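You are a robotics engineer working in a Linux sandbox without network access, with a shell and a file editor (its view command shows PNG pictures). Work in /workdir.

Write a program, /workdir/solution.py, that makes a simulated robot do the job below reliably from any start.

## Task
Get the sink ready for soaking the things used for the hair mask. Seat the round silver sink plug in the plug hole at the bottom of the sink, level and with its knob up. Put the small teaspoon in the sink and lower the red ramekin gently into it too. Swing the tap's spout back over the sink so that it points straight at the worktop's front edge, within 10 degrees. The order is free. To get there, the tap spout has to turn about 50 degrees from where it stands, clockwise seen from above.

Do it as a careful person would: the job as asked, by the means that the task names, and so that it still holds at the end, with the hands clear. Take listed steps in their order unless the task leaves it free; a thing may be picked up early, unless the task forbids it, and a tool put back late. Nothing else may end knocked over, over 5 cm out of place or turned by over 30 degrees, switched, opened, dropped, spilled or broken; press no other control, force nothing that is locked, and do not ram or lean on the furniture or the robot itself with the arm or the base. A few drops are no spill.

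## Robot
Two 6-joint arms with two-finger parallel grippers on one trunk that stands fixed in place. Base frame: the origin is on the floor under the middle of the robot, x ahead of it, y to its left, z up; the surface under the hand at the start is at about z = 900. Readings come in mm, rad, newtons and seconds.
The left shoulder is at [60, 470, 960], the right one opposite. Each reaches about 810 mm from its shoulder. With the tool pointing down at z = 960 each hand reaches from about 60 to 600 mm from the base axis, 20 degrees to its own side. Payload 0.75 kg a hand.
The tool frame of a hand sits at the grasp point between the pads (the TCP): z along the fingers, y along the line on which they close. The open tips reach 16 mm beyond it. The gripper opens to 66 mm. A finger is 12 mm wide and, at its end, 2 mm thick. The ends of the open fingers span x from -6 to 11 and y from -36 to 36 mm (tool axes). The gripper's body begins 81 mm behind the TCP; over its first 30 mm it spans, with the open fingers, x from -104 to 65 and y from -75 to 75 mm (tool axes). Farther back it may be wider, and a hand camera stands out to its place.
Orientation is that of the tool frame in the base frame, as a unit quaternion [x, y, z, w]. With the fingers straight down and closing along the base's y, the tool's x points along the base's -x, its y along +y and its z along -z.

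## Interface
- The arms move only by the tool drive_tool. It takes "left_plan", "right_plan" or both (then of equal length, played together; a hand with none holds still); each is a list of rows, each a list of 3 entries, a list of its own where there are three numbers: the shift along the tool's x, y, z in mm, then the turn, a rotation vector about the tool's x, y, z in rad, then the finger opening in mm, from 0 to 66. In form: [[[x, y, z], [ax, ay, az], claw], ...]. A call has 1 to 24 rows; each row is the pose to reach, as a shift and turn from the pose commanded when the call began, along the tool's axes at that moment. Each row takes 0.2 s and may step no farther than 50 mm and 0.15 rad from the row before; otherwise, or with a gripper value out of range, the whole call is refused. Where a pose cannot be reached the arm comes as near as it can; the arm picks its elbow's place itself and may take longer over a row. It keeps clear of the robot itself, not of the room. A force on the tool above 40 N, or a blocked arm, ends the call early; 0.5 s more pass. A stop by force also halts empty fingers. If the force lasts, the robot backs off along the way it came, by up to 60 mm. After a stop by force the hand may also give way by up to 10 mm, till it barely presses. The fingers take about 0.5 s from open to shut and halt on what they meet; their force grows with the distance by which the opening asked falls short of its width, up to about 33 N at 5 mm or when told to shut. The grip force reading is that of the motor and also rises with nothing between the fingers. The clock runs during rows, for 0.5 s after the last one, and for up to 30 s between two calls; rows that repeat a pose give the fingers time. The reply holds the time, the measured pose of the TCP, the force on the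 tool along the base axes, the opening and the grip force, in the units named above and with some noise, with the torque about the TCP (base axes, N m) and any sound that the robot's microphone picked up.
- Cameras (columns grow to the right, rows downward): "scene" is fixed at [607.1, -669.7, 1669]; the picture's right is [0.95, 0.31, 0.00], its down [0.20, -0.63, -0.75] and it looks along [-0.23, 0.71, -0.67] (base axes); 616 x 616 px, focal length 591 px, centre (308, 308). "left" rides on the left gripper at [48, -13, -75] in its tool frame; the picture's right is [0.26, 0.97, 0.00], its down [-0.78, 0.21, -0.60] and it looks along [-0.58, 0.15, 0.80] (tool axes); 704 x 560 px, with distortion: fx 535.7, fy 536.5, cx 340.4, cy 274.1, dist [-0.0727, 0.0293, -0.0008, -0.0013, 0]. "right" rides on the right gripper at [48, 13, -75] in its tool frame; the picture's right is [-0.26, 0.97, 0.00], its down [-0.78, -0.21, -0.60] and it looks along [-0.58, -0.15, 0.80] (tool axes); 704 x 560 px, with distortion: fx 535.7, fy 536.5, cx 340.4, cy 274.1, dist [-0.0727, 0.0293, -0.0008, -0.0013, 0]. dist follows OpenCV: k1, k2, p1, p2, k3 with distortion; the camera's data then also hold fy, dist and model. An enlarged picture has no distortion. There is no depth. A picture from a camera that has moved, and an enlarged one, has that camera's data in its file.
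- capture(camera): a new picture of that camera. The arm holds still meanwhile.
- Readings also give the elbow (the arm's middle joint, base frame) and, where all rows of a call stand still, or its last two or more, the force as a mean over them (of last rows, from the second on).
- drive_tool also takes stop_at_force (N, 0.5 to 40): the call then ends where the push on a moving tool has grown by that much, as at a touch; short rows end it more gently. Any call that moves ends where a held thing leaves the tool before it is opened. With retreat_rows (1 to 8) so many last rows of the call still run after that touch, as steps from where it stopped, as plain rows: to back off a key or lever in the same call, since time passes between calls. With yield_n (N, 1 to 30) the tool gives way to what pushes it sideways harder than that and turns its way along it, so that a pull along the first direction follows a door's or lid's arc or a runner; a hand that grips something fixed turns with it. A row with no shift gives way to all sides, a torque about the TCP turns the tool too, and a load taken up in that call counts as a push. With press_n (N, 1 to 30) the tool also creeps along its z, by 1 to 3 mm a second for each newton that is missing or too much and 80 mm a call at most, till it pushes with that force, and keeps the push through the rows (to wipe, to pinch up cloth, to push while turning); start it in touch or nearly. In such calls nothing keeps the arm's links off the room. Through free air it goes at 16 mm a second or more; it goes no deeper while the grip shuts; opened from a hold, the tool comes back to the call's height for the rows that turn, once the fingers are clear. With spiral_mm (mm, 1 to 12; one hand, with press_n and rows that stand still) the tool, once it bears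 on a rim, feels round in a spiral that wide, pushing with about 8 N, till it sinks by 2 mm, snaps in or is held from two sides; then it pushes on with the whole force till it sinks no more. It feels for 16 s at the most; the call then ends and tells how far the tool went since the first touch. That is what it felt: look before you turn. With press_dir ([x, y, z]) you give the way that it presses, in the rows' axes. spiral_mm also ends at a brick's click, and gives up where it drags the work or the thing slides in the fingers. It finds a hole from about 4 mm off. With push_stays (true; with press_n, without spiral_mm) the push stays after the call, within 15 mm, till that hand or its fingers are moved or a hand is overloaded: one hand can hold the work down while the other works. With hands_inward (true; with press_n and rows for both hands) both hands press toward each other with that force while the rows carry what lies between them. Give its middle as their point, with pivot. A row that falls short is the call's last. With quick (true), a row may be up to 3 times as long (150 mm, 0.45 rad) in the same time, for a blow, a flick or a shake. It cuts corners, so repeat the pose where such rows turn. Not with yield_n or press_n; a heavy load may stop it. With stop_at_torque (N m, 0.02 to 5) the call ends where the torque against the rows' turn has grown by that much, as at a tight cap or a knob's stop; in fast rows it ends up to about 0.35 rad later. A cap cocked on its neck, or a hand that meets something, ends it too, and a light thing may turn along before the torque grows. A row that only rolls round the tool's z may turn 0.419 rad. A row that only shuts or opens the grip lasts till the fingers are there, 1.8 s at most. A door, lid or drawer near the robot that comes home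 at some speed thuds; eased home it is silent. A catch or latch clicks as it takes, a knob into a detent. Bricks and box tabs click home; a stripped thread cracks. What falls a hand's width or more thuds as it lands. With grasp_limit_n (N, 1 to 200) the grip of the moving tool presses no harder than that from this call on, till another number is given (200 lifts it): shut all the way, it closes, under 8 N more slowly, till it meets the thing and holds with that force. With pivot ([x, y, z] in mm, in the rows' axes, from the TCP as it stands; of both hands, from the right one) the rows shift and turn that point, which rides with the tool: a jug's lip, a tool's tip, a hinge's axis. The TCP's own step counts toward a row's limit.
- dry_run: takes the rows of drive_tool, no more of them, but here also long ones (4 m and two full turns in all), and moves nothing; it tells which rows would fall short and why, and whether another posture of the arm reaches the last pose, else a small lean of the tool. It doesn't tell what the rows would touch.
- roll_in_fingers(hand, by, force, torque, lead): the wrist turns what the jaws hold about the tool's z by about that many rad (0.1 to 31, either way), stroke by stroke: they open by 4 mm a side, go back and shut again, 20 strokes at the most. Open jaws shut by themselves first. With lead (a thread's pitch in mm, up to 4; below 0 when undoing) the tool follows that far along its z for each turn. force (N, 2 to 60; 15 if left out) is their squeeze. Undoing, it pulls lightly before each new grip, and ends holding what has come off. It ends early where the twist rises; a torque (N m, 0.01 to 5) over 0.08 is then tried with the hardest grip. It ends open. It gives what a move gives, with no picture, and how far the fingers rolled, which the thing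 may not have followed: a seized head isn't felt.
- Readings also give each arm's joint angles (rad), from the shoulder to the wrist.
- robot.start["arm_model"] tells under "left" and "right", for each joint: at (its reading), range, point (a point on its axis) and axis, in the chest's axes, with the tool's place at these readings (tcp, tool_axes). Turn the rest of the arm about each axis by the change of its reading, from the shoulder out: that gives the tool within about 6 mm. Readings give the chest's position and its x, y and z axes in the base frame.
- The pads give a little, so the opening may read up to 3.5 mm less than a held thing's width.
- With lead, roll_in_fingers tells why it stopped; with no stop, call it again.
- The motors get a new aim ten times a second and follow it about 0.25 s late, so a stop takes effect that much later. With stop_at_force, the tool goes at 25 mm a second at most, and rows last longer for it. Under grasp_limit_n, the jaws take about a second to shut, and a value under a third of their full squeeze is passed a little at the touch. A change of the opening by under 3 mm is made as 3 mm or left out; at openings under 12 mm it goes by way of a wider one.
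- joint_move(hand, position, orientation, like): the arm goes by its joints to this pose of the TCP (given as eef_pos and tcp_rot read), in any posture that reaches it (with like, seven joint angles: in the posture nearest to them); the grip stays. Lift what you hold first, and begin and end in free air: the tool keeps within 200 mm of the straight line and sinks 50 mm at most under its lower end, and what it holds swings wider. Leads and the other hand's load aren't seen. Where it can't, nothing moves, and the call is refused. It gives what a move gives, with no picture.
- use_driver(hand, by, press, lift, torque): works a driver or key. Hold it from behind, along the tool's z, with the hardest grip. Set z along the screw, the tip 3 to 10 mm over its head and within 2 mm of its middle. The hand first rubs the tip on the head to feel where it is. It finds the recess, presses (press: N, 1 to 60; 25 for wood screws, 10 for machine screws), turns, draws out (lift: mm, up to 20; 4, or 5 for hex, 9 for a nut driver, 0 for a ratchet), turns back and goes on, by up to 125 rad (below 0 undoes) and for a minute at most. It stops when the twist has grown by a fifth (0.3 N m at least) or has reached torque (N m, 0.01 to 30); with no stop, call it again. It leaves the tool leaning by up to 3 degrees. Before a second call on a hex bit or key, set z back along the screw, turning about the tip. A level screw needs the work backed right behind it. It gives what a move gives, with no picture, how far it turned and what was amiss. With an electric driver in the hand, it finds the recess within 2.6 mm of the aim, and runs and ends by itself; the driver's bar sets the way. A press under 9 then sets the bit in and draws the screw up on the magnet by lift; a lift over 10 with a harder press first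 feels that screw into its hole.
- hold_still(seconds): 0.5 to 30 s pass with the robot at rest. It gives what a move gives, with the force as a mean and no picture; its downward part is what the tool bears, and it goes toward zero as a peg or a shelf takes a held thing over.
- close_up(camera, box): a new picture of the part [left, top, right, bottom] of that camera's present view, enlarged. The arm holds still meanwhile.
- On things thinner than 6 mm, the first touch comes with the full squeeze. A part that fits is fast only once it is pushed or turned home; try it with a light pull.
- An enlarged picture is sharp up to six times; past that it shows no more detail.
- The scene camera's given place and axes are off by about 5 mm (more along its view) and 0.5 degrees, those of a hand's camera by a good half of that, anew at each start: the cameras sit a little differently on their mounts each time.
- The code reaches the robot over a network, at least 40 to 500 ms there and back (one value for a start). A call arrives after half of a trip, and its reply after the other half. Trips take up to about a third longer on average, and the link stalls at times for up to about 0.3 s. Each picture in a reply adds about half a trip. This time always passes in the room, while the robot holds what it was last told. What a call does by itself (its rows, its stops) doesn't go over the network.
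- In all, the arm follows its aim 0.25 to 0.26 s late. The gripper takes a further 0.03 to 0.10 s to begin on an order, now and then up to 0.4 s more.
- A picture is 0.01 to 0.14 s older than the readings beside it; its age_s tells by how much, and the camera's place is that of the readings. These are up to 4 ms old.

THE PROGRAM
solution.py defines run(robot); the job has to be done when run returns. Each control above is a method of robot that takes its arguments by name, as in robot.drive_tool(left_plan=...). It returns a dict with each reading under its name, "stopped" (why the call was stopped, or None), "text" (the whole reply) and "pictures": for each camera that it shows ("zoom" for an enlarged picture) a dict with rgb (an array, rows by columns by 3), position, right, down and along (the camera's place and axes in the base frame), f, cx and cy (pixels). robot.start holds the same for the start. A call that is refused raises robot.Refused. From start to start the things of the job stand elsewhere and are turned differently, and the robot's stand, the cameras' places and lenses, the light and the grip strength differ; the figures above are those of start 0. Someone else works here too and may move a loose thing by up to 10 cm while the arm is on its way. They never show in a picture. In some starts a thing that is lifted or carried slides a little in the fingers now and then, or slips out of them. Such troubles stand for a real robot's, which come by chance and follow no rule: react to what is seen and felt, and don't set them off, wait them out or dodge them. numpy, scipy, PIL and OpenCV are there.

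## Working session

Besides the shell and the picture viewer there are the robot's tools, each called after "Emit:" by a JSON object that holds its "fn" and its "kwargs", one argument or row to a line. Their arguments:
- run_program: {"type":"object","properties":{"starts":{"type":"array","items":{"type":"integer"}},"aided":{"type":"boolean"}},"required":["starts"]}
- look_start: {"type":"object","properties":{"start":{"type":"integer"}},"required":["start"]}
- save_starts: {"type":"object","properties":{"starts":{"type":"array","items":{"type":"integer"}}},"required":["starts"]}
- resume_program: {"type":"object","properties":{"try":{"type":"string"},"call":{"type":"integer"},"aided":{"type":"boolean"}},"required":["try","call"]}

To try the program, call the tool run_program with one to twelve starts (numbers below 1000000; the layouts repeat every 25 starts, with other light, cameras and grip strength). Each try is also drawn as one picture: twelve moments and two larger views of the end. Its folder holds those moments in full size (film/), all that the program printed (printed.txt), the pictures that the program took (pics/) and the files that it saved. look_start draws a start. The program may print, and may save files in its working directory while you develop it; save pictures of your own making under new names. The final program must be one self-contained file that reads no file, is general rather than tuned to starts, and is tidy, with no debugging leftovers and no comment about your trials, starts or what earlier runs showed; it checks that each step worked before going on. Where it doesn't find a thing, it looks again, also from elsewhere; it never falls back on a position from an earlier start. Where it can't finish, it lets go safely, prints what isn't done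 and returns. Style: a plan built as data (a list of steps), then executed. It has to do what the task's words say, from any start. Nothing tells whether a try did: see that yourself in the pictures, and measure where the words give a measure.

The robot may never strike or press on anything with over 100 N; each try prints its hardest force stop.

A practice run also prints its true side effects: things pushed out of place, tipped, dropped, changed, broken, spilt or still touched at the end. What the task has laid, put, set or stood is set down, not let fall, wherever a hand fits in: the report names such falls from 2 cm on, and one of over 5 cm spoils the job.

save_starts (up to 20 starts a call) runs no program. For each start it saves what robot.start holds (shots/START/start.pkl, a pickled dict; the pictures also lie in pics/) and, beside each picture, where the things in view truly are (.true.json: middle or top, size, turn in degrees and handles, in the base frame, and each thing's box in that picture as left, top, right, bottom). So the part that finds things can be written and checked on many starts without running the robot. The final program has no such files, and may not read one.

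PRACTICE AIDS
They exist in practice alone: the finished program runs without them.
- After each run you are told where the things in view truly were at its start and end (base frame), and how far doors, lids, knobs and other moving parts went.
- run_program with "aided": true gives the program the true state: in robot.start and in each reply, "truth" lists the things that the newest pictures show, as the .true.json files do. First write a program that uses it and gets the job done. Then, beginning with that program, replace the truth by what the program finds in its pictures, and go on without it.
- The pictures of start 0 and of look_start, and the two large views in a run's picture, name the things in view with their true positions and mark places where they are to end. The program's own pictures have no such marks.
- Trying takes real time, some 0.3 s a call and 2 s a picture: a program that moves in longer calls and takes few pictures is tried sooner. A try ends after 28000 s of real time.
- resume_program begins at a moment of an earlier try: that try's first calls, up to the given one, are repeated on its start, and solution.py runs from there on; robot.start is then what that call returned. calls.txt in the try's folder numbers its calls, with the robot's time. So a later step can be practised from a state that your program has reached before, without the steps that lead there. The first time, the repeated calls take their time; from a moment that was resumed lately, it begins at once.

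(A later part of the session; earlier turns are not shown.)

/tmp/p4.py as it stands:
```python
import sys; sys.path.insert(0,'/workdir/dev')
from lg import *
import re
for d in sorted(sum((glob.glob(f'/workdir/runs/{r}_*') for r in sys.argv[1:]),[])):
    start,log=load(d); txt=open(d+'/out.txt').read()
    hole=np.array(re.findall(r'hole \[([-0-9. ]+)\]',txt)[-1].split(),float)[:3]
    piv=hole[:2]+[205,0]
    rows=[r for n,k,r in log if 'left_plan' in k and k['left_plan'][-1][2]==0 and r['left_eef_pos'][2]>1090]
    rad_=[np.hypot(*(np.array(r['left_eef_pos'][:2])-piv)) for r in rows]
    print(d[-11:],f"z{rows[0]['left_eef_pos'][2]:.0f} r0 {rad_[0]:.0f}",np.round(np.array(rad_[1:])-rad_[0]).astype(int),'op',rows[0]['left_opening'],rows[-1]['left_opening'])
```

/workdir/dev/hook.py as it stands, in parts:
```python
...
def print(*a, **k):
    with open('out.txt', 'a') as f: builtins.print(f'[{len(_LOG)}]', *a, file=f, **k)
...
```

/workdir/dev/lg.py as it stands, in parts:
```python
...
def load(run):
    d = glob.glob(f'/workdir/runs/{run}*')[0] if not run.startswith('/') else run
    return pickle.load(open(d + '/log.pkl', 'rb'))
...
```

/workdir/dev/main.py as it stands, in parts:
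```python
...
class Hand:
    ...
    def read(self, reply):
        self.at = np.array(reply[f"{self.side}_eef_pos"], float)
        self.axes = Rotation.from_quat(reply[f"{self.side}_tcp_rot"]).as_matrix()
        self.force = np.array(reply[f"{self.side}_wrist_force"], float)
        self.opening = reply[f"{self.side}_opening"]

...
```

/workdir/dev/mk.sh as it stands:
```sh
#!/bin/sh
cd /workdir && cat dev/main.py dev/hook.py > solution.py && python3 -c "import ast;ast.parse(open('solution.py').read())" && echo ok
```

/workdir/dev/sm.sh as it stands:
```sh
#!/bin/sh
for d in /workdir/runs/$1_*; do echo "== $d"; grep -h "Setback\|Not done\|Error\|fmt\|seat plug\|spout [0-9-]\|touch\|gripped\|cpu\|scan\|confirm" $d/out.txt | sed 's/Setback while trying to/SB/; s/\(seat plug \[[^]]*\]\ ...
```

```bash
cd /workdir; dev/mk.sh; dev/sm.sh 022 | cut -c1-620; python3 /tmp/p4.py 022; python3 dev/lg.py 022_start3 55 100 | cut -c1-110 | grep -v "^[0-9]* l 1 d \[.* -4\. \]"
```

```text
ok
== /workdir/runs/022_start1
[22] c plug 0.88;[31] g plug 19.6 y 1 t 20;[34] Error: DROP plug 0.44 [-173.  -72.  248.];[37] SB seat the plug in the plug hole: dropped;[42] c plug 0.84;[57] g plug 19.0 y -90 t 26;[81] tch -0.3 op 19.0;[87] seat plug [0. 1. 0.];[90] c sp 0.82;[109] tch -1.5 op 23.9;[110] g sp 5.1 y 86 t 0;[129] tch -1.3 op 5.1;[137] c sp 0.84;[140] c ram 0.98;[146] g ram 4.4 y 16 t 20;[164] tch 1.5 op 4.4;[170] c ram 0.99;[174] seat plug [0. 1. 0.];[177] spout 49.2 0.89;[194] spout -1.9 0.88;[195] cpu 13;
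== /workdir/runs/022_start22
[22] c plug 0.82;[32] g plug 19.0 y 1 t 20;[35] Error: DROP plug 0.49 [-155.   -5.  245.];[38] SB seat the plug in the plug hole: dropped;[43] c plug 0.82;[57] g plug 19.0 y 30 t -10;[80] tch 0.0 op 19.0;[86] c plug 0.86;[97] g plug 19.4 y -89 t 20;[117] tch 3.0 op 19.7;[123] seat plug [-1. -2.  0.];[126] c sp 0.85;[146] tch -2.6 op 23.5;[147] g sp 5.1 y -36 t 0;[166] tch 2.0 op 5.4;[172] c sp 0.75;[175] c ram 0.98;[182] g ram 4.1 y 37 t 14;[202] tch 7.8 op 4.1;[208] c ram 0.99;[212] seat plug [-0.5 -2.   0. ];[215] spout 48.0 0.83;[232] spout -1.5 0.80;[233] cpu 14;
== /workdir/runs/022_start3
[22] c plug 0.82;[34] g plug 19.0 y 1 t 20;[37] Error: DROP plug 0.47 [-173.  -98.  245.];[40] SB seat the plug in the plug hole: dropped;[45] c plug 0.82;[56] g plug 18.8 y 30 t -20;[87] tch -11.1 op 18.8;[93] c plug 0.88;[108] g plug 18.9 y -90 t 20;[132] tch -1.3 op 18.9;[138] seat plug [0.5 2.  0. ];[141] c sp 0.87;[171] tch 1.8 op 23.9;[172] g sp 5.3 y -31 t 0;[195] tch -6.0 op 5.3;[203] c sp 0.78;[206] c ram 0.98;[218] g ram 5.9 y 17 t 20;[234] tch 4.2 op 5.4;[242] c ram 0.99;[246] seat plug [0.5 2.  0. ];[249] spout 50.7 0.88;[267] spout -2.6 0.89;[268] cpu 14;
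/022_start1 z1136 r0 190 [ -1  -2  -3  -5  -7  -9 -11 -14 -14 -15] op 19.9 17.5
022_start22 z1134 r0 192 [ -1  -1  -3  -4  -5  -6  -8 -10 -10 -10] op 23.1 19.4
/022_start3 z1140 r0 191 [ -2  -4  -7  -9 -12 -15 -18 -21 -23 -23 -23] op 16.1 14.4
55 l 2 d [ -5.8   0.7 -10.4] g 66 | at [468.  228.6 752.7] y-1 t21 F [16 -8 -2] op 65.8 
56 l 3 d [0. 0. 0.] g 0 | at [467.7 228.1 752.5] y-1 t21 F [15 -7  1] op 18.8 
57 l 5 d [ 1.4 -1.  46.1] g 0 | at [465.1 229.1 787.8] y-1 t22 F [10 -4 -9] op 18.8 
58 l 2 d [ 0.4 -0.3 10.8] g 0 | at [464.2 229.5 797.2] y-1 t22 F [ 0  0 -9] op 18.8 
59 l 7 d [ 48.3 106.    0.1] g 0 | at [518.1 329.6 816.6] y-0 t20 F [-22   5  -1] op 18.8 
71 l 1 d [-0.  0. -2.] g 0 | at [517.2 329.2 773.7] y-0 t21 F [-18   6   5] op 18.8 
72 l 1 d [-0.  0. -2.] g 0 | at [517.3 329.  771.6] y-0 t21 F [-18   5   5] op 18.8 
73 l 1 d [-0.  0. -2.] g 0 | at [517.1 328.9 769.9] y-0 t21 F [-19   6   5] op 18.8 
74 l 1 d [-0.  0. -2.] g 0 | at [517.2 328.8 768.1] y-0 t21 F [-18   5   5] op 18.8 
75 l 1 d [-0.  0. -2.] g 0 | at [518.2 328.8 766.7] y-0 t20 F [-9  2  5] op 18.8 
76 l 1 d [-0.  0. -2.] g 0 | at [517.4 328.8 764.1] y-0 t20 F [-16   4   5] op 18.8 
77 l 1 d [-0.  0. -2.] g 0 | at [518.7 328.5 762.9] y-0 t20 F [-8  2  5] op 18.8 
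78 l 1 d [-0.  0. -2.] g 0 | at [518.3 328.6 760.5] y-0 t20 F [-8  2  6] op 18.8 
79 l 1 d [-0.  0. -2.] g 0 | at [517.5 328.8 757.5] y-0 t20 F [-21   5   5] op 18.8 
80 l 1 d [-0.  0. -2.] g 0 | at [517.4 328.7 755.5] y-0 t20 F [-16   5   6] op 18.8 
81 l 1 d [-0.  0. -2.] g 0 | at [518.4 328.6 754.9] y-0 t20 F [-10   2   6] op 18.8 
82 l 1 d [-0.  0. -2.] g 0 | at [518.6 328.4 753.6] y-0 t20 F [-8  2  7] op 18.8 
83 l 1 d [-0.  0. -2.] g 0 | at [518.8 328.4 753.3] y-0 t20 F [-12   4   9] op 18.8 
84 l 1 d [-0.  0. -2.] g 0 | at [518.9 328.2 752.7] y-0 t20 F [-16   4  10] op 18.8 
85 l 1 d [-0.  0. -2.] g 0 | at [519.1 328.  752.3] y-0 t20 F [-19   5  12] op 18.8 
86 l 4 d [-1.4  0.5 -7. ] g 0 | at [519.5 328.  752. ] y-0 t20 F [ 1  1 20] op 18.8 
87 l 1 d [ 2.1  1.  13.5] g 0 | at [519.2 328.  752.5] y-0 t20 F [-21   6   6] op 18.8 
88 l 3 d [0. 0. 0.] g 66 | at [519.4 328.2 752.2] y-0 t20 F [-3  0  4] op 65.6 
89 l 5 d [ 1.  -0.4 25. ] g 66 | at [512.  331.2 755.8] y-1 t22 F [-4  1 -8] op 65.6 
90 l 5 d [13.3 -1.1 29.1] g 66 | at [525.2 329.2 786.7] y-1 t22 F [-5  0 -7] op 65.6 
91 l 3 d [0. 0. 0.] g 66 | at [525.6 329.4 787.8] y-1 t22 F [-4  1 -7] op 65.6 
92 l 5 d [ -5.   -0.7 113.6] g 66 | at [512.  330.9 898. ] y12 t27 F [ 9 -4 -6] op 65.6 
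93 capture {'camera': 'left'}
94 l 3 d [-6.9  2.  71.6] g 66 | at [504.3 333.8 968.9] y12 t27 F [ 0 -1 -8] op 65.6 
95 l 24 d [  3.6 -14.5  12.3] g 66 | at [519.4 343.6 990.1] y-100 t17 F [-19   1  -5] op 65.6 
96 l 4 d [ 1.   0.5 -0. ] g 66 | at [520.4 344.3 988.6] y-107 t20 F [-21   1  -6] op 65.6 
97 l 9 d [   0.5    1.7 -207.4] g 66 | at [523.7 343.4 786.7] y-107 t20 F [ 3 -1  6] op 65.6 
98 capture {'camera': 'left'}
99 l 2 d [-9.9 -1.7  1.2] g 66 | at [510.7 344.6 774.6] y-106 t20 F [14 -1 -2] op 65.6 
100 l 2 d [ 2.9 -2.3 10.3] g 66 | at [507.  343.2 774.8] y-107 t20 F [-3  1 -9] op 65.6 
```

Emit:
{"fn": "run_program", "kwargs": {
  "starts": [8,3],
  "aided": true
}}

```text
start 8: the program ran to its end; ended at 236 s after 186 calls; force stops 0; side effects: none; picture: runs/023_start8/film.png
truly, at the start (base frame, mm): plug middle [324.0, 204.0, 913.0], turned -97.0 degrees; kitchen sink plug hole top [625.0, 328.0, 730.0], turned -90.0 degrees; teaspoon middle [343.0, 327.0, 907.0], turned -96.0 degrees; sink bowl middle [597.0, 328.0, 742.0], turned -90.0 degrees; ramekin middle [393.0, -28.0, 923.0], turned -115.0 degrees; tap spout middle [780.0, 268.0, 1172.0], turned to 50.0 degrees (shut 0.0, open 60.0); dish brush middle [470.0, 675.0, 920.0], turned 2.0 degrees; silicone spatula middle [568.0, -540.0, 906.0], turned -87.0 degrees; ramekin middle [600.0, -325.0, 923.0], turned -90.0 degrees; kitchen scale tare button middle [573.0, -231.0, 919.0], slid to -0.0 (shut 0.0, open 2.0)
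truly, at the end (base frame, mm): plug middle [625.0, 328.0, 744.0], turned -65.0 degrees; kitchen sink plug hole top [625.0, 328.0, 730.0], turned -90.0 degrees; teaspoon middle [550.0, 422.0, 737.0], turned 7.0 degrees; sink bowl middle [597.0, 328.0, 742.0], turned -90.0 degrees; ramekin middle [539.0, 217.0, 753.0], turned -77.0 degrees; tap spout middle [752.0, 331.0, 1172.0], turned to -2.4 degrees (shut 0.0, open 60.0); dish brush middle [470.0, 675.0, 920.0], turned 2.0 degrees; silicone spatula middle [568.0, -540.0, 906.0], turned -87.0 degrees; ramekin middle [600.0, -325.0, 923.0], turned -90.0 degrees; kitchen scale tare button middle [573.0, -231.0, 919.0], slid to -0.0 (shut 0.0, open 2.0)
truly, parts that move: tap spout turns from 0 (shut) to 60 (open) degrees: 50 at the start, -2.4 to 50.2 on the way, -2.4 at the end; kitchen scale tare button slides from 0 (shut) to 2 (open) mm: -0 at the start, -0 to -0 on the way, -0 at the end; tap lever turns from 0 (shut) to 40 (open) degrees: 0 at the start, 0 to 0 on the way, 0 at the end

start 3: the program ran to its end; ended at 262 s after 191 calls; force stops 0; side effects: none; picture: runs/023_start3/film.png
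truly, at the start (base frame, mm): plug middle [314.0, 142.0, 913.0], turned -96.0 degrees; kitchen sink plug hole top [625.0, 328.0, 730.0], turned -90.0 degrees; teaspoon middle [327.0, 303.0, 907.0], turned 111.0 degrees; sink bowl middle [597.0, 328.0, 742.0], turned -90.0 degrees; ramekin middle [410.0, -19.0, 923.0], turned 149.0 degrees; tap spout middle [780.0, 268.0, 1172.0], turned to 50.0 degrees (shut 0.0, open 60.0); dish brush middle [470.0, 675.0, 920.0], turned 2.0 degrees; silicone spatula middle [568.0, -540.0, 906.0], turned -87.0 degrees; ramekin middle [600.0, -325.0, 923.0], turned -90.0 degrees
truly, at the end (base frame, mm): plug middle [625.0, 330.0, 744.0], turned -55.0 degrees; kitchen sink plug hole top [625.0, 328.0, 730.0], turned -90.0 degrees; teaspoon middle [549.0, 422.0, 737.0], turned -178.0 degrees; sink bowl middle [597.0, 328.0, 742.0], turned -90.0 degrees; ramekin middle [539.0, 217.0, 753.0], turned 176.0 degrees; tap spout middle [752.0, 331.0, 1172.0], turned to -1.9 degrees (shut 0.0, open 60.0); silicone spatula middle [568.0, -540.0, 906.0], turned -87.0 degrees; ramekin middle [600.0, -325.0, 923.0], turned -90.0 degrees; kitchen scale tare button middle [573.0, -231.0, 919.0], slid to -0.0 (shut 0.0, open 2.0)
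truly, parts that move: tap spout turns from 0 (shut) to 60 (open) degrees: 50 at the start, -1.9 to 50 on the way, -1.9 at the end; tap lever turns from 0 (shut) to 40 (open) degrees: 0 at the start, 0 to 0 on the way, 0 at the end; kitchen scale tare button slides from 0 (shut) to 2 (open) mm: -0 at the start, -0 to -0 on the way, -0 at the end; left kitchen unit sink cupboard door turns from 0 (shut) to 94 (open) degrees: 0 at the start, 0 to 0 on the way, 0 at the end; top left kitchen unit drawer slides from 0 (shut) to 475 (open) mm: 0 at the start, 0 to 0 on the way, 0 at the end; right kitchen unit sink cupboard door turns from 0 (shut) to 94 (open) degrees: 0 at the start, 0 to 0 on the way, 0 at the end; kettle lid turns from 0 (shut) to 82 (open) degrees: -0 at the start, -0 to -0 on the way, -0 at the end; kettle switch turns from 0 (shut) to 14 (open) degrees: 0 at the start, 0 to 0 on the way, 0 at the end
```

```bash
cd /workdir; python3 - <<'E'
import sys; sys.path.insert(0,'/workdir/dev')
from lg import *
for d in ('023_start8','023_start3'):
    s,l=load(d)
    for i,(n,k,r) in enumerate(l):
        t=r.get('truth')
        if t and i>40:
            for o in (t.values() if isinstance(t,dict) else t):
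                if o['name']=='plug': print(d,i+1,o['centre'],o.get('tilt'),o.get('foot_top_z'))
E
python3 dev/lg.py 023_start8 50 58 | cut -c1-110;  python3 dev/lg.py 022_start3 124 134 | cut -c1-110; python3 dev/lg.py 021_start8 77 85 | cut -c1-110
```

```text
023_start8 42 [619.0, 329.0, 755.0] 1 [741.0, 769.0]
023_start8 43 [619.0, 329.0, 753.0] 1 [739.0, 767.0]
023_start8 44 [620.0, 329.0, 751.0] 1 [737.0, 765.0]
023_start8 45 [620.0, 329.0, 750.0] 1 [736.0, 764.0]
023_start8 46 [622.0, 329.0, 750.0] 1 [735.0, 764.0]
023_start8 47 [622.0, 329.0, 748.0] 1 [734.0, 762.0]
023_start8 48 [622.0, 329.0, 746.0] 1 [732.0, 760.0]
023_start8 49 [622.0, 329.0, 746.0] 1 [732.0, 760.0]
023_start8 50 [623.0, 329.0, 745.0] 1 [731.0, 760.0]
023_start8 51 [623.0, 329.0, 745.0] 1 [731.0, 759.0]
023_start8 52 [625.0, 328.0, 744.0] 1 [730.0, 758.0]
023_start8 53 [625.0, 328.0, 744.0] 1 [730.0, 758.0]
023_start8 54 [625.0, 328.0, 744.0] 1 [730.0, 758.0]
023_start8 55 [625.0, 328.0, 744.0] 1 [730.0, 758.0]
023_start8 56 [625.0, 328.0, 744.0] 1 [730.0, 758.0]
023_start8 57 [625.0, 328.0, 744.0] 1 [730.0, 758.0]
023_start8 58 [625.0, 328.0, 744.0] 1 [730.0, 758.0]
023_start8 59 [625.0, 328.0, 744.0] 1 [730.0, 758.0]
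023_start8 60 [625.0, 328.0, 744.0] 1 [730.0, 758.0]
023_start8 61 [625.0, 328.0, 744.0] 1 [730.0, 758.0]
023_start8 62 [625.0, 328.0, 744.0] 1 [730.0, 758.0]
023_start8 63 [625.0, 328.0, 744.0] 1 [730.0, 758.0]
023_start8 64 [625.0, 328.0, 744.0] 1 [730.0, 758.0]
023_start8 65 [625.0, 328.0, 744.0] 1 [730.0, 758.0]
023_start8 66 [625.0, 328.0, 744.0] 1 [730.0, 758.0]
023_start8 67 [625.0, 328.0, 744.0] 1 [730.0, 758.0]
023_start8 68 [625.0, 328.0, 744.0] 1 [730.0, 758.0]
023_start8 69 [625.0, 328.0, 744.0] 1 [730.0, 758.0]
023_start8 70 [625.0, 328.0, 744.0] 1 [730.0, 758.0]
023_start8 71 [625.0, 328.0, 744.0] 1 [730.0, 758.0]
023_start8 72 [625.0, 328.0, 744.0] 1 [730.0, 758.0]
023_start8 73 [625.0, 328.0, 744.0] 1 [730.0, 758.0]
023_start8 74 [625.0, 328.0, 744.0] 1 [730.0, 758.0]
023_start8 75 [625.0, 328.0, 744.0] 1 [730.0, 758.0]
023_start8 76 [625.0, 328.0, 744.0] 1 [730.0, 758.0]
023_start8 77 [625.0, 328.0, 744.0] 1 [730.0, 758.0]
023_start8 78 [625.0, 328.0, 744.0] 1 [730.0, 758.0]
023_start8 79 [625.0, 328.0, 744.0] 1 [730.0, 758.0]
023_start8 80 [625.0, 328.0, 744.0] 1 [730.0, 758.0]
023_start8 81 [625.0, 328.0, 744.0] 1 [730.0, 758.0]
023_start8 82 [625.0, 328.0, 744.0] 1 [730.0, 758.0]
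023_start8 83 [625.0, 328.0, 744.0] 1 [730.0, 758.0]
023_start8 84 [625.0, 328.0, 744.0] 1 [730.0, 758.0]
023_start8 85 [625.0, 328.0, 744.0] 1 [730.0, 758.0]
023_start8 86 [625.0, 328.0, 744.0] 1 [730.0, 758.0]
023_start8 87 [625.0, 328.0, 744.0] 1 [730.0, 758.0]
023_start8 88 [625.0, 328.0, 744.0] 1 [730.0, 758.0]
023_start8 89 [625.0, 328.0, 744.0] 1 [730.0, 758.0]
023_start8 90 [625.0, 328.0, 744.0] 1 [730.0, 758.0]
023_start8 91 [625.0, 328.0, 744.0] 1 [730.0, 758.0]
023_start8 92 [625.0, 328.0, 744.0] 1 [730.0, 758.0]
023_start8 93 [625.0, 328.0, 744.0] 1 [730.0, 758.0]
023_start8 94 [625.0, 328.0, 744.0] 1 [730.0, 758.0]
023_start8 95 [625.0, 328.0, 744.0] 1 [730.0, 758.0]
023_start8 96 [625.0, 328.0, 744.0] 1 [730.0, 758.0]
023_start8 97 [625.0, 328.0, 744.0] 1 [730.0, 758.0]
023_start8 98 [625.0, 328.0, 744.0] 1 [730.0, 758.0]
023_start8 99 [625.0, 328.0, 744.0] 1 [730.0, 758.0]
023_start8 100 [625.0, 328.0, 744.0] 1 [730.0, 758.0]
023_start8 101 [625.0, 328.0, 744.0] 1 [730.0, 758.0]
023_start8 102 [625.0, 328.0, 744.0] 1 [730.0, 758.0]
023_start8 103 [625.0, 328.0, 744.0] 1 [730.0, 758.0]
023_start8 104 [625.0, 328.0, 744.0] 1 [730.0, 758.0]
023_start8 105 [625.0, 328.0, 744.0] 1 [730.0, 758.0]
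023_start8 106 [625.0, 328.0, 744.0] 1 [730.0, 758.0]
023_start8 107 [625.0, 328.0, 744.0] 1 [730.0, 758.0]
023_start8 108 [625.0, 328.0, 744.0] 1 [730.0, 758.0]
023_start8 109 [625.0, 328.0, 744.0] 1 [730.0, 758.0]
023_start8 110 [625.0, 328.0, 744.0] 1 [730.0, 758.0]
023_start8 111 [625.0, 328.0, 744.0] 1 [730.0, 758.0]
023_start8 112 [625.0, 328.0, 744.0] 1 [730.0, 758.0]
023_start8 113 [625.0, 328.0, 744.0] 1 [730.0, 758.0]
023_start8 114 [625.0, 328.0, 744.0] 1 [730.0, 758.0]
023_start8 115 [625.0, 328.0, 744.0] 1 [730.0, 758.0]
023_start8 116 [625.0, 328.0, 744.0] 1 [730.0, 758.0]
023_start8 117 [625.0, 328.0, 744.0] 1 [730.0, 758.0]
023_start8 118 [625.0, 328.0, 744.0] 1 [730.0, 758.0]
023_start8 119 [625.0, 328.0, 744.0] 1 [730.0, 758.0]
023_start8 120 [625.0, 328.0, 744.0] 1 [730.0, 758.0]
023_start8 121 [625.0, 328.0, 744.0] 1 [730.0, 758.0]
023_start8 122 [625.0, 328.0, 744.0] 1 [730.0, 758.0]
023_start8 123 [625.0, 328.0, 744.0] 1 [730.0, 758.0]
023_start8 124 [625.0, 328.0, 744.0] 1 [730.0, 758.0]
023_start8 125 [625.0, 328.0, 744.0] 1 [730.0, 758.0]
023_start8 126 [625.0, 328.0, 744.0] 1 [730.0, 758.0]
023_start8 127 [625.0, 328.0, 744.0] 1 [730.0, 758.0]
023_start8 128 [625.0, 328.0, 744.0] 1 [730.0, 758.0]
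023_start8 129 [625.0, 328.0, 744.0] 1 [730.0, 758.0]
023_start8 130 [625.0, 328.0, 744.0] 1 [730.0, 758.0]
023_start8 131 [625.0, 328.0, 744.0] 1 [730.0, 758.0]
023_start8 132 [625.0, 328.0, 744.0] 1 [730.0, 758.0]
023_start8 133 [625.0, 328.0, 744.0] 1 [730.0, 758.0]
023_start8 134 [625.0, 328.0, 744.0] 1 [730.0, 758.0]
023_start8 135 [625.0, 328.0, 744.0] 1 [730.0, 758.0]
023_start8 136 [625.0, 328.0, 744.0] 1 [730.0, 758.0]
023_start8 137 [625.0, 328.0, 744.0] 1 [730.0, 758.0]
023_start8 138 [625.0, 328.0, 744.0] 1 [730.0, 758.0]
023_start8 139 [625.0, 328.0, 744.0] 1 [730.0, 758.0]
023_start8 140 [625.0, 328.0, 744.0] 1 [730.0, 758.0]
023_start8 141 [625.0, 328.0, 744.0] 1 [730.0, 758.0]
023_start8 142 [625.0, 328.0, 744.0] 1 [730.0, 758.0]
023_start8 143 [625.0, 328.0, 744.0] 1 [730.0, 758.0]
023_start8 144 [625.0, 328.0, 744.0] 1 [730.0, 758.0]
023_start8 145 [625.0, 328.0, 744.0] 1 [730.0, 758.0]
023_start8 146 [625.0, 328.0, 744.0] 1 [730.0, 758.0]
023_start8 147 [625.0, 328.0, 744.0] 1 [730.0, 758.0]
023_start8 148 [625.0, 328.0, 744.0] 1 [730.0, 758.0]
023_start8 149 [625.0, 328.0, 744.0] 1 [730.0, 758.0]
023_start8 150 [625.0, 328.0, 744.0] 1 [730.0, 758.0]
023_start8 151 [625.0, 328.0, 744.0] 1 [730.0, 758.0]
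023_start8 152 [625.0, 328.0, 744.0] 1 [730.0, 758.0]
023_start8 153 [625.0, 328.0, 744.0] 1 [730.0, 758.0]
023_start8 154 [625.0, 328.0, 744.0] 1 [730.0, 758.0]
023_start8 155 [625.0, 328.0, 744.0] 1 [730.0, 758.0]
023_start8 156 [625.0, 328.0, 744.0] 1 [730.0, 758.0]
023_start8 157 [625.0, 328.0, 744.0] 1 [730.0, 758.0]
023_start8 158 [625.0, 328.0, 744.0] 1 [730.0, 758.0]
023_start8 159 [625.0, 328.0, 744.0] 1 [730.0, 758.0]
023_start8 160 [625.0, 328.0, 744.0] 1 [730.0, 758.0]
023_start8 161 [625.0, 328.0, 744.0] 1 [730.0, 758.0]
023_start8 162 [625.0, 328.0, 744.0] 1 [730.0, 758.0]
023_start8 163 [625.0, 328.0, 744.0] 1 [730.0, 758.0]
023_start8 164 [625.0, 328.0, 744.0] 1 [730.0, 758.0]
023_start8 165 [625.0, 328.0, 744.0] 1 [730.0, 758.0]
023_start8 166 [625.0, 328.0, 744.0] 1 [730.0, 758.0]
023_start8 167 [625.0, 328.0, 744.0] 1 [730.0, 758.0]
023_start8 168 [625.0, 328.0, 744.0] 1 [730.0, 758.0]
023_start8 169 [625.0, 328.0, 744.0] 1 [730.0, 758.0]
023_start8 170 [625.0, 328.0, 744.0] 1 [730.0, 758.0]
023_start8 171 [625.0, 328.0, 744.0] 1 [730.0, 758.0]
023_start8 172 [625.0, 328.0, 744.0] 1 [730.0, 758.0]
023_start8 173 [625.0, 328.0, 744.0] 1 [730.0, 758.0]
023_start8 174 [625.0, 328.0, 744.0] 1 [730.0, 758.0]
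023_start8 175 [625.0, 328.0, 744.0] 1 [730.0, 758.0]
023_start8 176 [625.0, 328.0, 744.0] 1 [730.0, 758.0]
023_start8 177 [625.0, 328.0, 744.0] 1 [730.0, 758.0]
023_start8 178 [625.0, 328.0, 744.0] 1 [730.0, 758.0]
023_start8 179 [625.0, 328.0, 744.0] 1 [730.0, 758.0]
023_start8 180 [625.0, 328.0, 744.0] 1 [730.0, 758.0]
023_start8 181 [625.0, 328.0, 744.0] 1 [730.0, 758.0]
023_start8 182 [625.0, 328.0, 744.0] 1 [730.0, 758.0]
023_start8 183 [625.0, 328.0, 744.0] 1 [730.0, 758.0]
023_start8 184 [625.0, 328.0, 744.0] 1 [730.0, 758.0]
023_start8 185 [625.0, 328.0, 744.0] 1 [730.0, 758.0]
023_start8 186 [625.0, 328.0, 744.0] 1 [730.0, 758.0]
023_start3 42 [623.0, 331.0, 768.0] 1 [754.0, 782.0]
023_start3 43 [622.0, 331.0, 761.0] 0 [748.0, 775.0]
023_start3 44 [622.0, 331.0, 757.0] 0 [744.0, 771.0]
023_start3 45 [623.0, 331.0, 757.0] 0 [743.0, 770.0]
023_start3 46 [622.0, 331.0, 754.0] 0 [740.0, 768.0]
023_start3 47 [621.0, 331.0, 750.0] 0 [737.0, 764.0]
023_start3 48 [622.0, 331.0, 749.0] 0 [735.0, 763.0]
023_start3 49 [623.0, 331.0, 748.0] 0 [734.0, 761.0]
023_start3 50 [622.0, 331.0, 746.0] 0 [732.0, 760.0]
023_start3 51 [623.0, 331.0, 746.0] 0 [732.0, 759.0]
023_start3 52 [623.0, 330.0, 745.0] 0 [731.0, 759.0]
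023_start3 53 [623.0, 330.0, 745.0] 0 [731.0, 759.0]
023_start3 54 [625.0, 330.0, 744.0] 0 [730.0, 758.0]
023_start3 55 [625.0, 330.0, 744.0] 0 [730.0, 757.0]
023_start3 56 [625.0, 330.0, 744.0] 0 [730.0, 757.0]
023_start3 57 [625.0, 330.0, 744.0] 0 [730.0, 757.0]
023_start3 58 [625.0, 330.0, 744.0] 0 [730.0, 757.0]
023_start3 59 [625.0, 330.0, 744.0] 0 [730.0, 757.0]
023_start3 60 [625.0, 330.0, 744.0] 0 [730.0, 757.0]
023_start3 61 [625.0, 330.0, 744.0] 0 [730.0, 757.0]
023_start3 62 [625.0, 330.0, 744.0] 0 [730.0, 757.0]
023_start3 63 [625.0, 330.0, 744.0] 0 [730.0, 757.0]
023_start3 64 [625.0, 330.0, 744.0] 0 [730.0, 757.0]
023_start3 65 [625.0, 330.0, 744.0] 0 [730.0, 757.0]
023_start3 66 [625.0, 330.0, 744.0] 0 [730.0, 757.0]
023_start3 67 [625.0, 330.0, 744.0] 0 [730.0, 757.0]
023_start3 68 [625.0, 330.0, 744.0] 0 [730.0, 757.0]
023_start3 69 [625.0, 330.0, 744.0] 0 [730.0, 757.0]
023_start3 70 [625.0, 330.0, 744.0] 0 [730.0, 757.0]
023_start3 71 [625.0, 330.0, 744.0] 0 [730.0, 757.0]
023_start3 72 [625.0, 330.0, 744.0] 0 [730.0, 757.0]
023_start3 73 [625.0, 330.0, 744.0] 0 [730.0, 757.0]
023_start3 74 [625.0, 330.0, 744.0] 0 [730.0, 757.0]
023_start3 75 [625.0, 330.0, 744.0] 0 [730.0, 757.0]
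023_start3 76 [625.0, 330.0, 744.0] 0 [730.0, 757.0]
023_start3 77 [625.0, 330.0, 744.0] 0 [730.0, 757.0]
023_start3 78 [625.0, 330.0, 744.0] 0 [730.0, 757.0]
023_start3 79 [625.0, 330.0, 744.0] 0 [730.0, 757.0]
023_start3 80 [625.0, 330.0, 744.0] 0 [730.0, 757.0]
023_start3 81 [625.0, 330.0, 744.0] 0 [730.0, 757.0]
023_start3 82 [625.0, 330.0, 744.0] 0 [730.0, 757.0]
023_start3 83 [625.0, 330.0, 744.0] 0 [730.0, 757.0]
023_start3 84 [625.0, 330.0, 744.0] 0 [730.0, 757.0]
023_start3 85 [625.0, 330.0, 744.0] 0 [730.0, 757.0]
023_start3 86 [625.0, 330.0, 744.0] 0 [730.0, 757.0]
023_start3 87 [625.0, 330.0, 744.0] 0 [730.0, 757.0]
023_start3 88 [625.0, 330.0, 744.0] 0 [730.0, 757.0]
023_start3 89 [625.0, 330.0, 744.0] 0 [730.0, 757.0]
023_start3 90 [625.0, 330.0, 744.0] 0 [730.0, 757.0]
023_start3 91 [625.0, 330.0, 744.0] 0 [730.0, 757.0]
023_start3 92 [625.0, 330.0, 744.0] 0 [730.0, 757.0]
023_start3 93 [625.0, 330.0, 744.0] 0 [730.0, 757.0]
023_start3 94 [625.0, 330.0, 744.0] 0 [730.0, 757.0]
023_start3 95 [625.0, 330.0, 744.0] 0 [730.0, 757.0]
023_start3 96 [625.0, 330.0, 744.0] 0 [730.0, 757.0]
023_start3 97 [625.0, 330.0, 744.0] 0 [730.0, 757.0]
023_start3 98 [625.0, 330.0, 744.0] 0 [730.0, 757.0]
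023_start3 99 [625.0, 330.0, 744.0] 0 [730.0, 757.0]
023_start3 100 [625.0, 330.0, 744.0] 0 [730.0, 757.0]
023_start3 101 [625.0, 330.0, 744.0] 0 [730.0, 757.0]
023_start3 102 [625.0, 330.0, 744.0] 0 [730.0, 757.0]
023_start3 103 [625.0, 330.0, 744.0] 0 [730.0, 757.0]
023_start3 104 [625.0, 330.0, 744.0] 0 [730.0, 757.0]
023_start3 105 [625.0, 330.0, 744.0] 0 [730.0, 757.0]
023_start3 106 [625.0, 330.0, 744.0] 0 [730.0, 757.0]
023_start3 107 [625.0, 330.0, 744.0] 0 [730.0, 757.0]
023_start3 108 [625.0, 330.0, 744.0] 0 [730.0, 757.0]
023_start3 109 [625.0, 330.0, 744.0] 0 [730.0, 757.0]
023_start3 110 [625.0, 330.0, 744.0] 0 [730.0, 757.0]
023_start3 111 [625.0, 330.0, 744.0] 0 [730.0, 757.0]
023_start3 112 [625.0, 330.0, 744.0] 0 [730.0, 757.0]
023_start3 113 [625.0, 330.0, 744.0] 0 [730.0, 757.0]
023_start3 114 [625.0, 330.0, 744.0] 0 [730.0, 757.0]
023_start3 115 [625.0, 330.0, 744.0] 0 [730.0, 757.0]
023_start3 116 [625.0, 330.0, 744.0] 0 [730.0, 757.0]
023_start3 117 [625.0, 330.0, 744.0] 0 [730.0, 757.0]
023_start3 118 [625.0, 330.0, 744.0] 0 [730.0, 757.0]
023_start3 119 [625.0, 330.0, 744.0] 0 [730.0, 757.0]
023_start3 120 [625.0, 330.0, 744.0] 0 [730.0, 757.0]
023_start3 121 [625.0, 330.0, 744.0] 0 [730.0, 757.0]
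023_start3 122 [625.0, 330.0, 744.0] 0 [730.0, 757.0]
023_start3 123 [625.0, 330.0, 744.0] 0 [730.0, 757.0]
023_start3 124 [625.0, 330.0, 744.0] 0 [730.0, 757.0]
023_start3 125 [625.0, 330.0, 744.0] 0 [730.0, 757.0]
023_start3 126 [625.0, 330.0, 744.0] 0 [730.0, 757.0]
023_start3 127 [625.0, 330.0, 744.0] 0 [730.0, 757.0]
023_start3 128 [625.0, 330.0, 744.0] 0 [730.0, 757.0]
023_start3 129 [625.0, 330.0, 744.0] 0 [730.0, 757.0]
023_start3 130 [625.0, 330.0, 744.0] 0 [730.0, 757.0]
023_start3 131 [625.0, 330.0, 744.0] 0 [730.0, 757.0]
023_start3 132 [625.0, 330.0, 744.0] 0 [730.0, 757.0]
023_start3 133 [625.0, 330.0, 744.0] 0 [730.0, 757.0]
023_start3 134 [625.0, 330.0, 744.0] 0 [730.0, 757.0]
023_start3 135 [625.0, 330.0, 744.0] 0 [730.0, 757.0]
023_start3 136 [625.0, 330.0, 744.0] 0 [730.0, 757.0]
023_start3 137 [625.0, 330.0, 744.0] 0 [730.0, 757.0]
023_start3 138 [625.0, 330.0, 744.0] 0 [730.0, 757.0]
023_start3 139 [625.0, 330.0, 744.0] 0 [730.0, 757.0]
023_start3 140 [625.0, 330.0, 744.0] 0 [730.0, 757.0]
023_start3 141 [625.0, 330.0, 744.0] 0 [730.0, 757.0]
023_start3 142 [625.0, 330.0, 744.0] 0 [730.0, 757.0]
023_start3 143 [625.0, 330.0, 744.0] 0 [730.0, 757.0]
023_start3 144 [625.0, 330.0, 744.0] 0 [730.0, 757.0]
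023_start3 145 [625.0, 330.0, 744.0] 0 [730.0, 757.0]
023_start3 146 [625.0, 330.0, 744.0] 0 [730.0, 757.0]
023_start3 147 [625.0, 330.0, 744.0] 0 [730.0, 757.0]
023_start3 148 [625.0, 330.0, 744.0] 0 [730.0, 757.0]
023_start3 149 [625.0, 330.0, 744.0] 0 [730.0, 757.0]
023_start3 150 [625.0, 330.0, 744.0] 0 [730.0, 757.0]
023_start3 151 [625.0, 330.0, 744.0] 0 [730.0, 757.0]
023_start3 152 [625.0, 330.0, 744.0] 0 [730.0, 757.0]
023_start3 153 [625.0, 330.0, 744.0] 0 [730.0, 757.0]
023_start3 154 [625.0, 330.0, 744.0] 0 [730.0, 757.0]
023_start3 155 [625.0, 330.0, 744.0] 0 [730.0, 757.0]
023_start3 156 [625.0, 330.0, 744.0] 0 [730.0, 757.0]
023_start3 157 [625.0, 330.0, 744.0] 0 [730.0, 757.0]
023_start3 158 [625.0, 330.0, 744.0] 0 [730.0, 757.0]
023_start3 159 [625.0, 330.0, 744.0] 0 [730.0, 757.0]
023_start3 160 [625.0, 330.0, 744.0] 0 [730.0, 757.0]
023_start3 161 [625.0, 330.0, 744.0] 0 [730.0, 757.0]
023_start3 162 [625.0, 330.0, 744.0] 0 [730.0, 757.0]
023_start3 163 [625.0, 330.0, 744.0] 0 [730.0, 757.0]
023_start3 164 [625.0, 330.0, 744.0] 0 [730.0, 757.0]
023_start3 165 [625.0, 330.0, 744.0] 0 [730.0, 757.0]
023_start3 166 [625.0, 330.0, 744.0] 0 [730.0, 757.0]
023_start3 167 [625.0, 330.0, 744.0] 0 [730.0, 757.0]
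023_start3 168 [625.0, 330.0, 744.0] 0 [730.0, 757.0]
023_start3 169 [625.0, 330.0, 744.0] 0 [730.0, 757.0]
023_start3 170 [625.0, 330.0, 744.0] 0 [730.0, 757.0]
023_start3 171 [625.0, 330.0, 744.0] 0 [730.0, 757.0]
023_start3 172 [625.0, 330.0, 744.0] 0 [730.0, 757.0]
023_start3 173 [625.0, 330.0, 744.0] 0 [730.0, 757.0]
023_start3 174 [625.0, 330.0, 744.0] 0 [730.0, 757.0]
023_start3 175 [625.0, 330.0, 744.0] 0 [730.0, 757.0]
023_start3 176 [625.0, 330.0, 744.0] 0 [730.0, 757.0]
023_start3 177 [625.0, 330.0, 744.0] 0 [730.0, 757.0]
023_start3 178 [625.0, 330.0, 744.0] 0 [730.0, 757.0]
023_start3 179 [625.0, 330.0, 744.0] 0 [730.0, 757.0]
023_start3 180 [625.0, 330.0, 744.0] 0 [730.0, 757.0]
023_start3 181 [625.0, 330.0, 744.0] 0 [730.0, 757.0]
023_start3 182 [625.0, 330.0, 744.0] 0 [730.0, 757.0]
023_start3 183 [625.0, 330.0, 744.0] 0 [730.0, 757.0]
023_start3 184 [625.0, 330.0, 744.0] 0 [730.0, 757.0]
023_start3 185 [625.0, 330.0, 744.0] 0 [730.0, 757.0]
023_start3 186 [625.0, 330.0, 744.0] 0 [730.0, 757.0]
023_start3 187 [625.0, 330.0, 744.0] 0 [730.0, 757.0]
023_start3 188 [625.0, 330.0, 744.0] 0 [730.0, 757.0]
023_start3 189 [625.0, 330.0, 744.0] 0 [730.0, 757.0]
023_start3 190 [625.0, 330.0, 744.0] 0 [730.0, 757.0]
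023_start3 191 [625.0, 330.0, 744.0] 0 [730.0, 757.0]
50 l 1 d [-0.  0. -2.] g 0 | at [623.4 324.5 762.6] y-15 t19 F [-8  2  8] op 19.6 
51 l 1 d [-0.  0. -2.] g 0 | at [623.6 324.5 762.3] y-15 t20 F [-14   3  10] op 19.6 
52 l 4 d [-1.4  0.4 -7. ] g 0 | at [625.3 324.1 761. ] y-15 t20 F [-8  1 14] op 19.6 
53 l 1 d [ 2.2 -1.1 10.8] g 0 | at [625.1 324.  761.3] y-15 t20 F [-20   5   4] op 19.6 
54 l 3 d [0. 0. 0.] g 66 | at [624.9 323.4 760.9] y-15 t20 F [-8  2  4] op 66.0 
55 l 5 d [ 1.  -0.2 25. ] g 66 | at [619.1 324.8 762. ] y-15 t18 F [10 -4 -9] op 66.0 
56 l 5 d [-8.5  2.2 30.8] g 66 | at [613.6 326.3 795.2] y-15 t18 F [20 -6 -7] op 66.0 
57 l 3 d [0. 0. 0.] g 66 | at [613.2 326.4 795.5] y-15 t18 F [19 -5 -7] op 66.0 
58 l 5 d [-18.2   4.6   8.3] g 66 | at [594.6 332.  815.8] y-15 t0 F [-27   7   1] op 66.0 
124 l 1 d [-0.  0. -2.] g 0 | at [624.1 326.3 773.8] y-14 t20 F [ 4 -1  5] op 18.9 
125 l 1 d [-0.  0. -2.] g 0 | at [623.2 326.7 770.8] y-14 t20 F [-2  0  6] op 18.9 
126 l 1 d [-0.  0. -2.] g 0 | at [623.  326.7 768.1] y-14 t20 F [-6  1  6] op 18.9 
127 l 1 d [-0.  0. -2.] g 0 | at [622.9 326.6 767.2] y-14 t20 F [-4  1  5] op 18.9 
128 l 1 d [-0.  0. -2.] g 0 | at [623.4 326.5 766.7] y-14 t20 F [-4  1  7] op 18.9 
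129 l 1 d [ 0.  0. -2.] g 0 | at [624.2 326.5 766.4] y-14 t20 F [-2  1  8] op 18.9 
130 l 1 d [ 0.  0. -2.] g 0 | at [624.2 326.5 766. ] y-14 t20 F [-10   3  12] op 18.9 
131 l 4 d [-1.4  0.4 -7. ] g 0 | at [625.9 326.2 764.8] y-14 t21 F [-3  3 16] op 18.9 
132 l 1 d [ 4.2  0.  12.1] g 0 | at [625.8 326.3 765.1] y-14 t20 F [-19   4   5] op 18.9 
133 l 3 d [0. 0. 0.] g 66 | at [625.9 327.  764.8] y-14 t20 F [-3 -1  5] op 65.6 
134 l 5 d [ 0.9 -0.3 25. ] g 66 | at [619.5 328.8 764.4] y-14 t18 F [10 -2 -9] op 65.6 
77 l 1 d [-0.  0. -2.] g 0 | at [621.5 324.8 765.3] y-15 t20 F [-1  1  5] op 19.0 
78 l 1 d [-0.  0. -2.] g 0 | at [621.4 324.8 764. ] y-15 t20 F [-2  0  4] op 19.0 
79 l 1 d [-0.  0. -2.] g 0 | at [621.8 324.8 762.9] y-15 t20 F [-2  0  7] op 19.0 
80 l 1 d [-0.  0. -2.] g 0 | at [622.  324.8 762.7] y-15 t20 F [-9  3  9] op 19.0 
81 l 1 d [ 0.  0. -2.] g 0 | at [622.6 324.8 762.8] y-15 t20 F [-4  1  9] op 19.0 
82 l 4 d [-1.4  0.4 -7. ] g 0 | at [624.2 324.6 762. ] y-15 t21 F [ 1  0 13] op 19.0 
83 l 1 d [ 3.8 -1.2 11.6] g 0 | at [624.1 324.5 762.1] y-15 t21 F [-12   4   5] op 19.0 
84 l 3 d [0. 0. 0.] g 66 | at [623.4 323.9 760.9] y-15 t20 F [ 8 -2  3] op 65.8 
85 l 5 d [ 0.6 -0.2 25. ] g 66 | at [618.4 324.9 766.3] y-15 t19 F [21 -6 -9] op 65.8 
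```

```bash
cd /workdir; ls runs/023_start3/film | tail -4; python3 - <<'E'
import cv2,glob
f=sorted(glob.glob('/workdir/runs/023_start3/film/*'))
im=cv2.imread('/workdir/start0/pics/000_scene.png'); print(im.shape)
cv2.imwrite('/tmp/a.png',cv2.resize(im[220:340,300:616],None,fx=3.5,fy=3.5,interpolation=cv2.INTER_CUBIC))
E
```

```text
08_150s.png
09_180s.png
10_226s.png
11_262s.png
(616, 616, 3)
```

View /tmp/a.png

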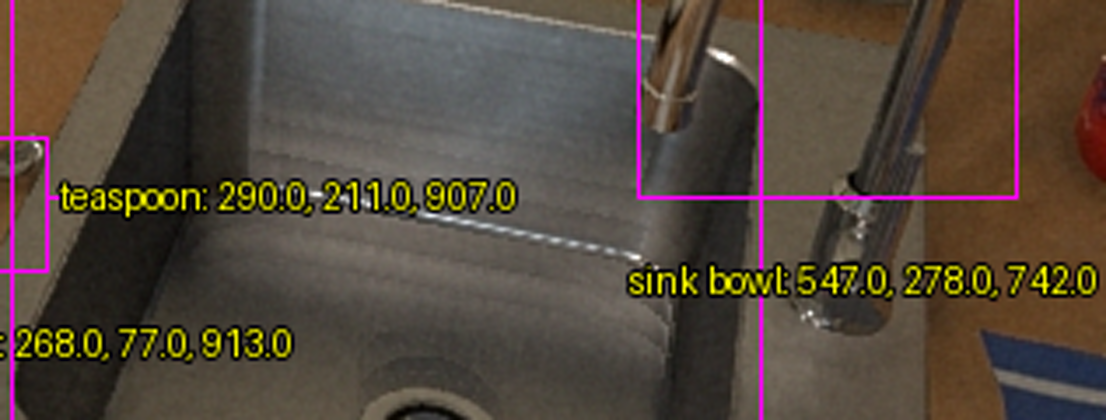

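```bash
cd /workdir; grep -rho '"goal[^}]*}' shots/0 start0 2>/dev/null | head -3; python3 - <<'E'
import cv2
im=cv2.imread('/workdir/start0/pics/000_scene.png')
cv2.imwrite('/tmp/a.png',cv2.resize(im[320:400,330:616],None,fx=3.5,fy=3.5,interpolation=cv2.INTER_CUBIC))
E
```

```text
(no output)
```

View /tmp/a.png

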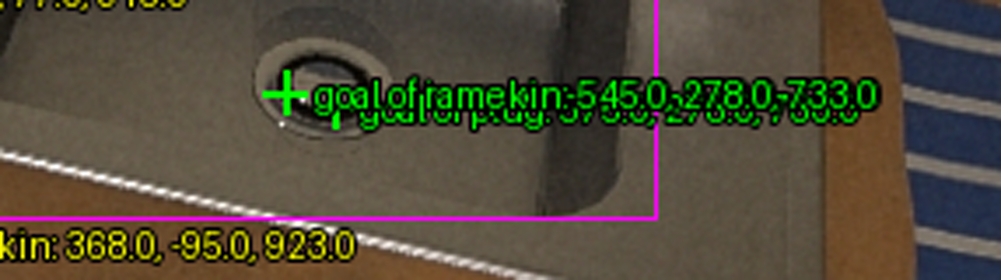

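```bash
cd /workdir; awk 'length>112{print FNR": "$0}' dev/main.py; python3 - <<'E'
import ast,re
src=open('/workdir/dev/main.py').read(); t=ast.parse(src)
names=[]
for n in ast.walk(t):
    if isinstance(n,(ast.FunctionDef,ast.ClassDef)): names.append(n.name)
for n in t.body:
    if isinstance(n,ast.Assign):
        for x in ast.walk(n.targets[0]):
            if isinstance(x,ast.Name): names.append(x.id)
print('unused',[n for n in names if len(re.findall(r'\b'+n+r'\b',src))<2])
for f in ast.walk(t):
    if isinstance(f,ast.FunctionDef):
        st={x.id for x in ast.walk(f) if isinstance(x,ast.Name) and isinstance(x.ctx,ast.Store)}|{a.arg for a in f.args.args}
        ld={x.id for x in ast.walk(f) if isinstance(x,ast.Name) and isinstance(x.ctx,ast.Load)}
        if st-ld-{'_','self'}: print(f.name,st-ld-{'_','self'})
E
sed -n 140,170p dev/main.py; grep -n "def find_sink" -A 16 dev/main.py
```

```text
386:         return next((p for p in (point + d * inward for d in range(0, 300, 5)) if self.reaches(p, axes, 12)), point)
635:             guess = view.search(SINK_OUTLINE, middle, half, rad(np.arange(-20, 21, 2)), (1,), 1, step=4, least=0.4)[0]
unused ['run']
SPOUT_OUTLINE = np.vstack([outline(SPOUT_AXIS, 70, girth=girth) for girth in (-10.3, 10.3)]
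                          + [outline([(SPOUT_RADIUS, -9, -25), (SPOUT_RADIUS, 9, -25)], 6)])


@dataclass(frozen=True, eq=False)
class Thing:
    name: str
    outline: np.ndarray     # what is matched in a picture, from the middle of its foot
    contour: np.ndarray     # its most marked, nearly flat part, for the wide search
    footprint: tuple        # circles (x, radius) that cover it
    height: float
    grip_point: tuple       # where the thing's foot lies from the fingertips, for a level left hand
    grip_width: tuple       # the openings that tell a good hold
    grip_gap: float         # the opening just before the grip
    hover: float            # how far before the grip the hand takes its close look
    press: float = 0.0      # how far the hand pushes on once it has set it down
    leeway: float = 2.5     # how far the fingers may be off to the side there
    tilts: tuple = (0, 7, 14, 20)   # of the tool when taking it, in degrees, the best first
    spot: tuple = (0, 0)    # its place in the sink, if that is free
    is_round: bool = True


PLUG = Thing("plug", np.vstack([PLUG_RIM, ring(27.5, 6, 30), PLUG_KNOB]), PLUG_RIM,
             ((0, 34),), 27, (0, 0, -13), (15, 24), OPEN, 32, press=7, tilts=(20, 26), spot=(-90, 0))
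SPOON = Thing("teaspoon", SPOON_OUTLINE, np.vstack([SPOON_OUTLINE[::3], SPOON_ENDS]),
              ((-60, 12), (-25, 12), (15, 12), (50, 22)),
              14, (2, 0, 0), (2.5, 12), 24, 32, spot=(-75, 125), is_round=False)
RAMEKIN = Thing("red ramekin", ring(42.5, 45, 80), ring(42.5, 45, 60), ((0, 45),), 46, (0, -42, -21),
                (2.5, 12), 44, 42, leeway=7, spot=(-90, -115))


627:    def find_sink(self):
628-        """Find the sink by its rim, then the plug hole from close by."""
629-        middle, half = np.array([600.0, 200.0, WORKTOP_Z - SINK_DEPTH]), (250, 400)
630-        views = [self.scene] + [lambda y=y: self.look_at(self.left, np.array([480.0, y, WORKTOP_Z]), 360)
631-                                for y in (350, 200)]
632-        self.sink = None
633-        for take in views:
634-            view = take()
635-            guess = view.search(SINK_OUTLINE, middle, half, rad(np.arange(-20, 21, 2)), (1,), 1, step=4, least=0.4)[0]
636-            pose, value = view.fit(SINK_OUTLINE, guess, (4, 0.5, 0.002, 0.015), least=0.35)
637-            if value > 0.35:
638-                self.sink = Sink(at_height(pose, middle[2]), pose[5])
639-                if self.find_hole():
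640-                    return
641-                self.sink = None
642-        raise Setback("the sink was not found")
643-
```

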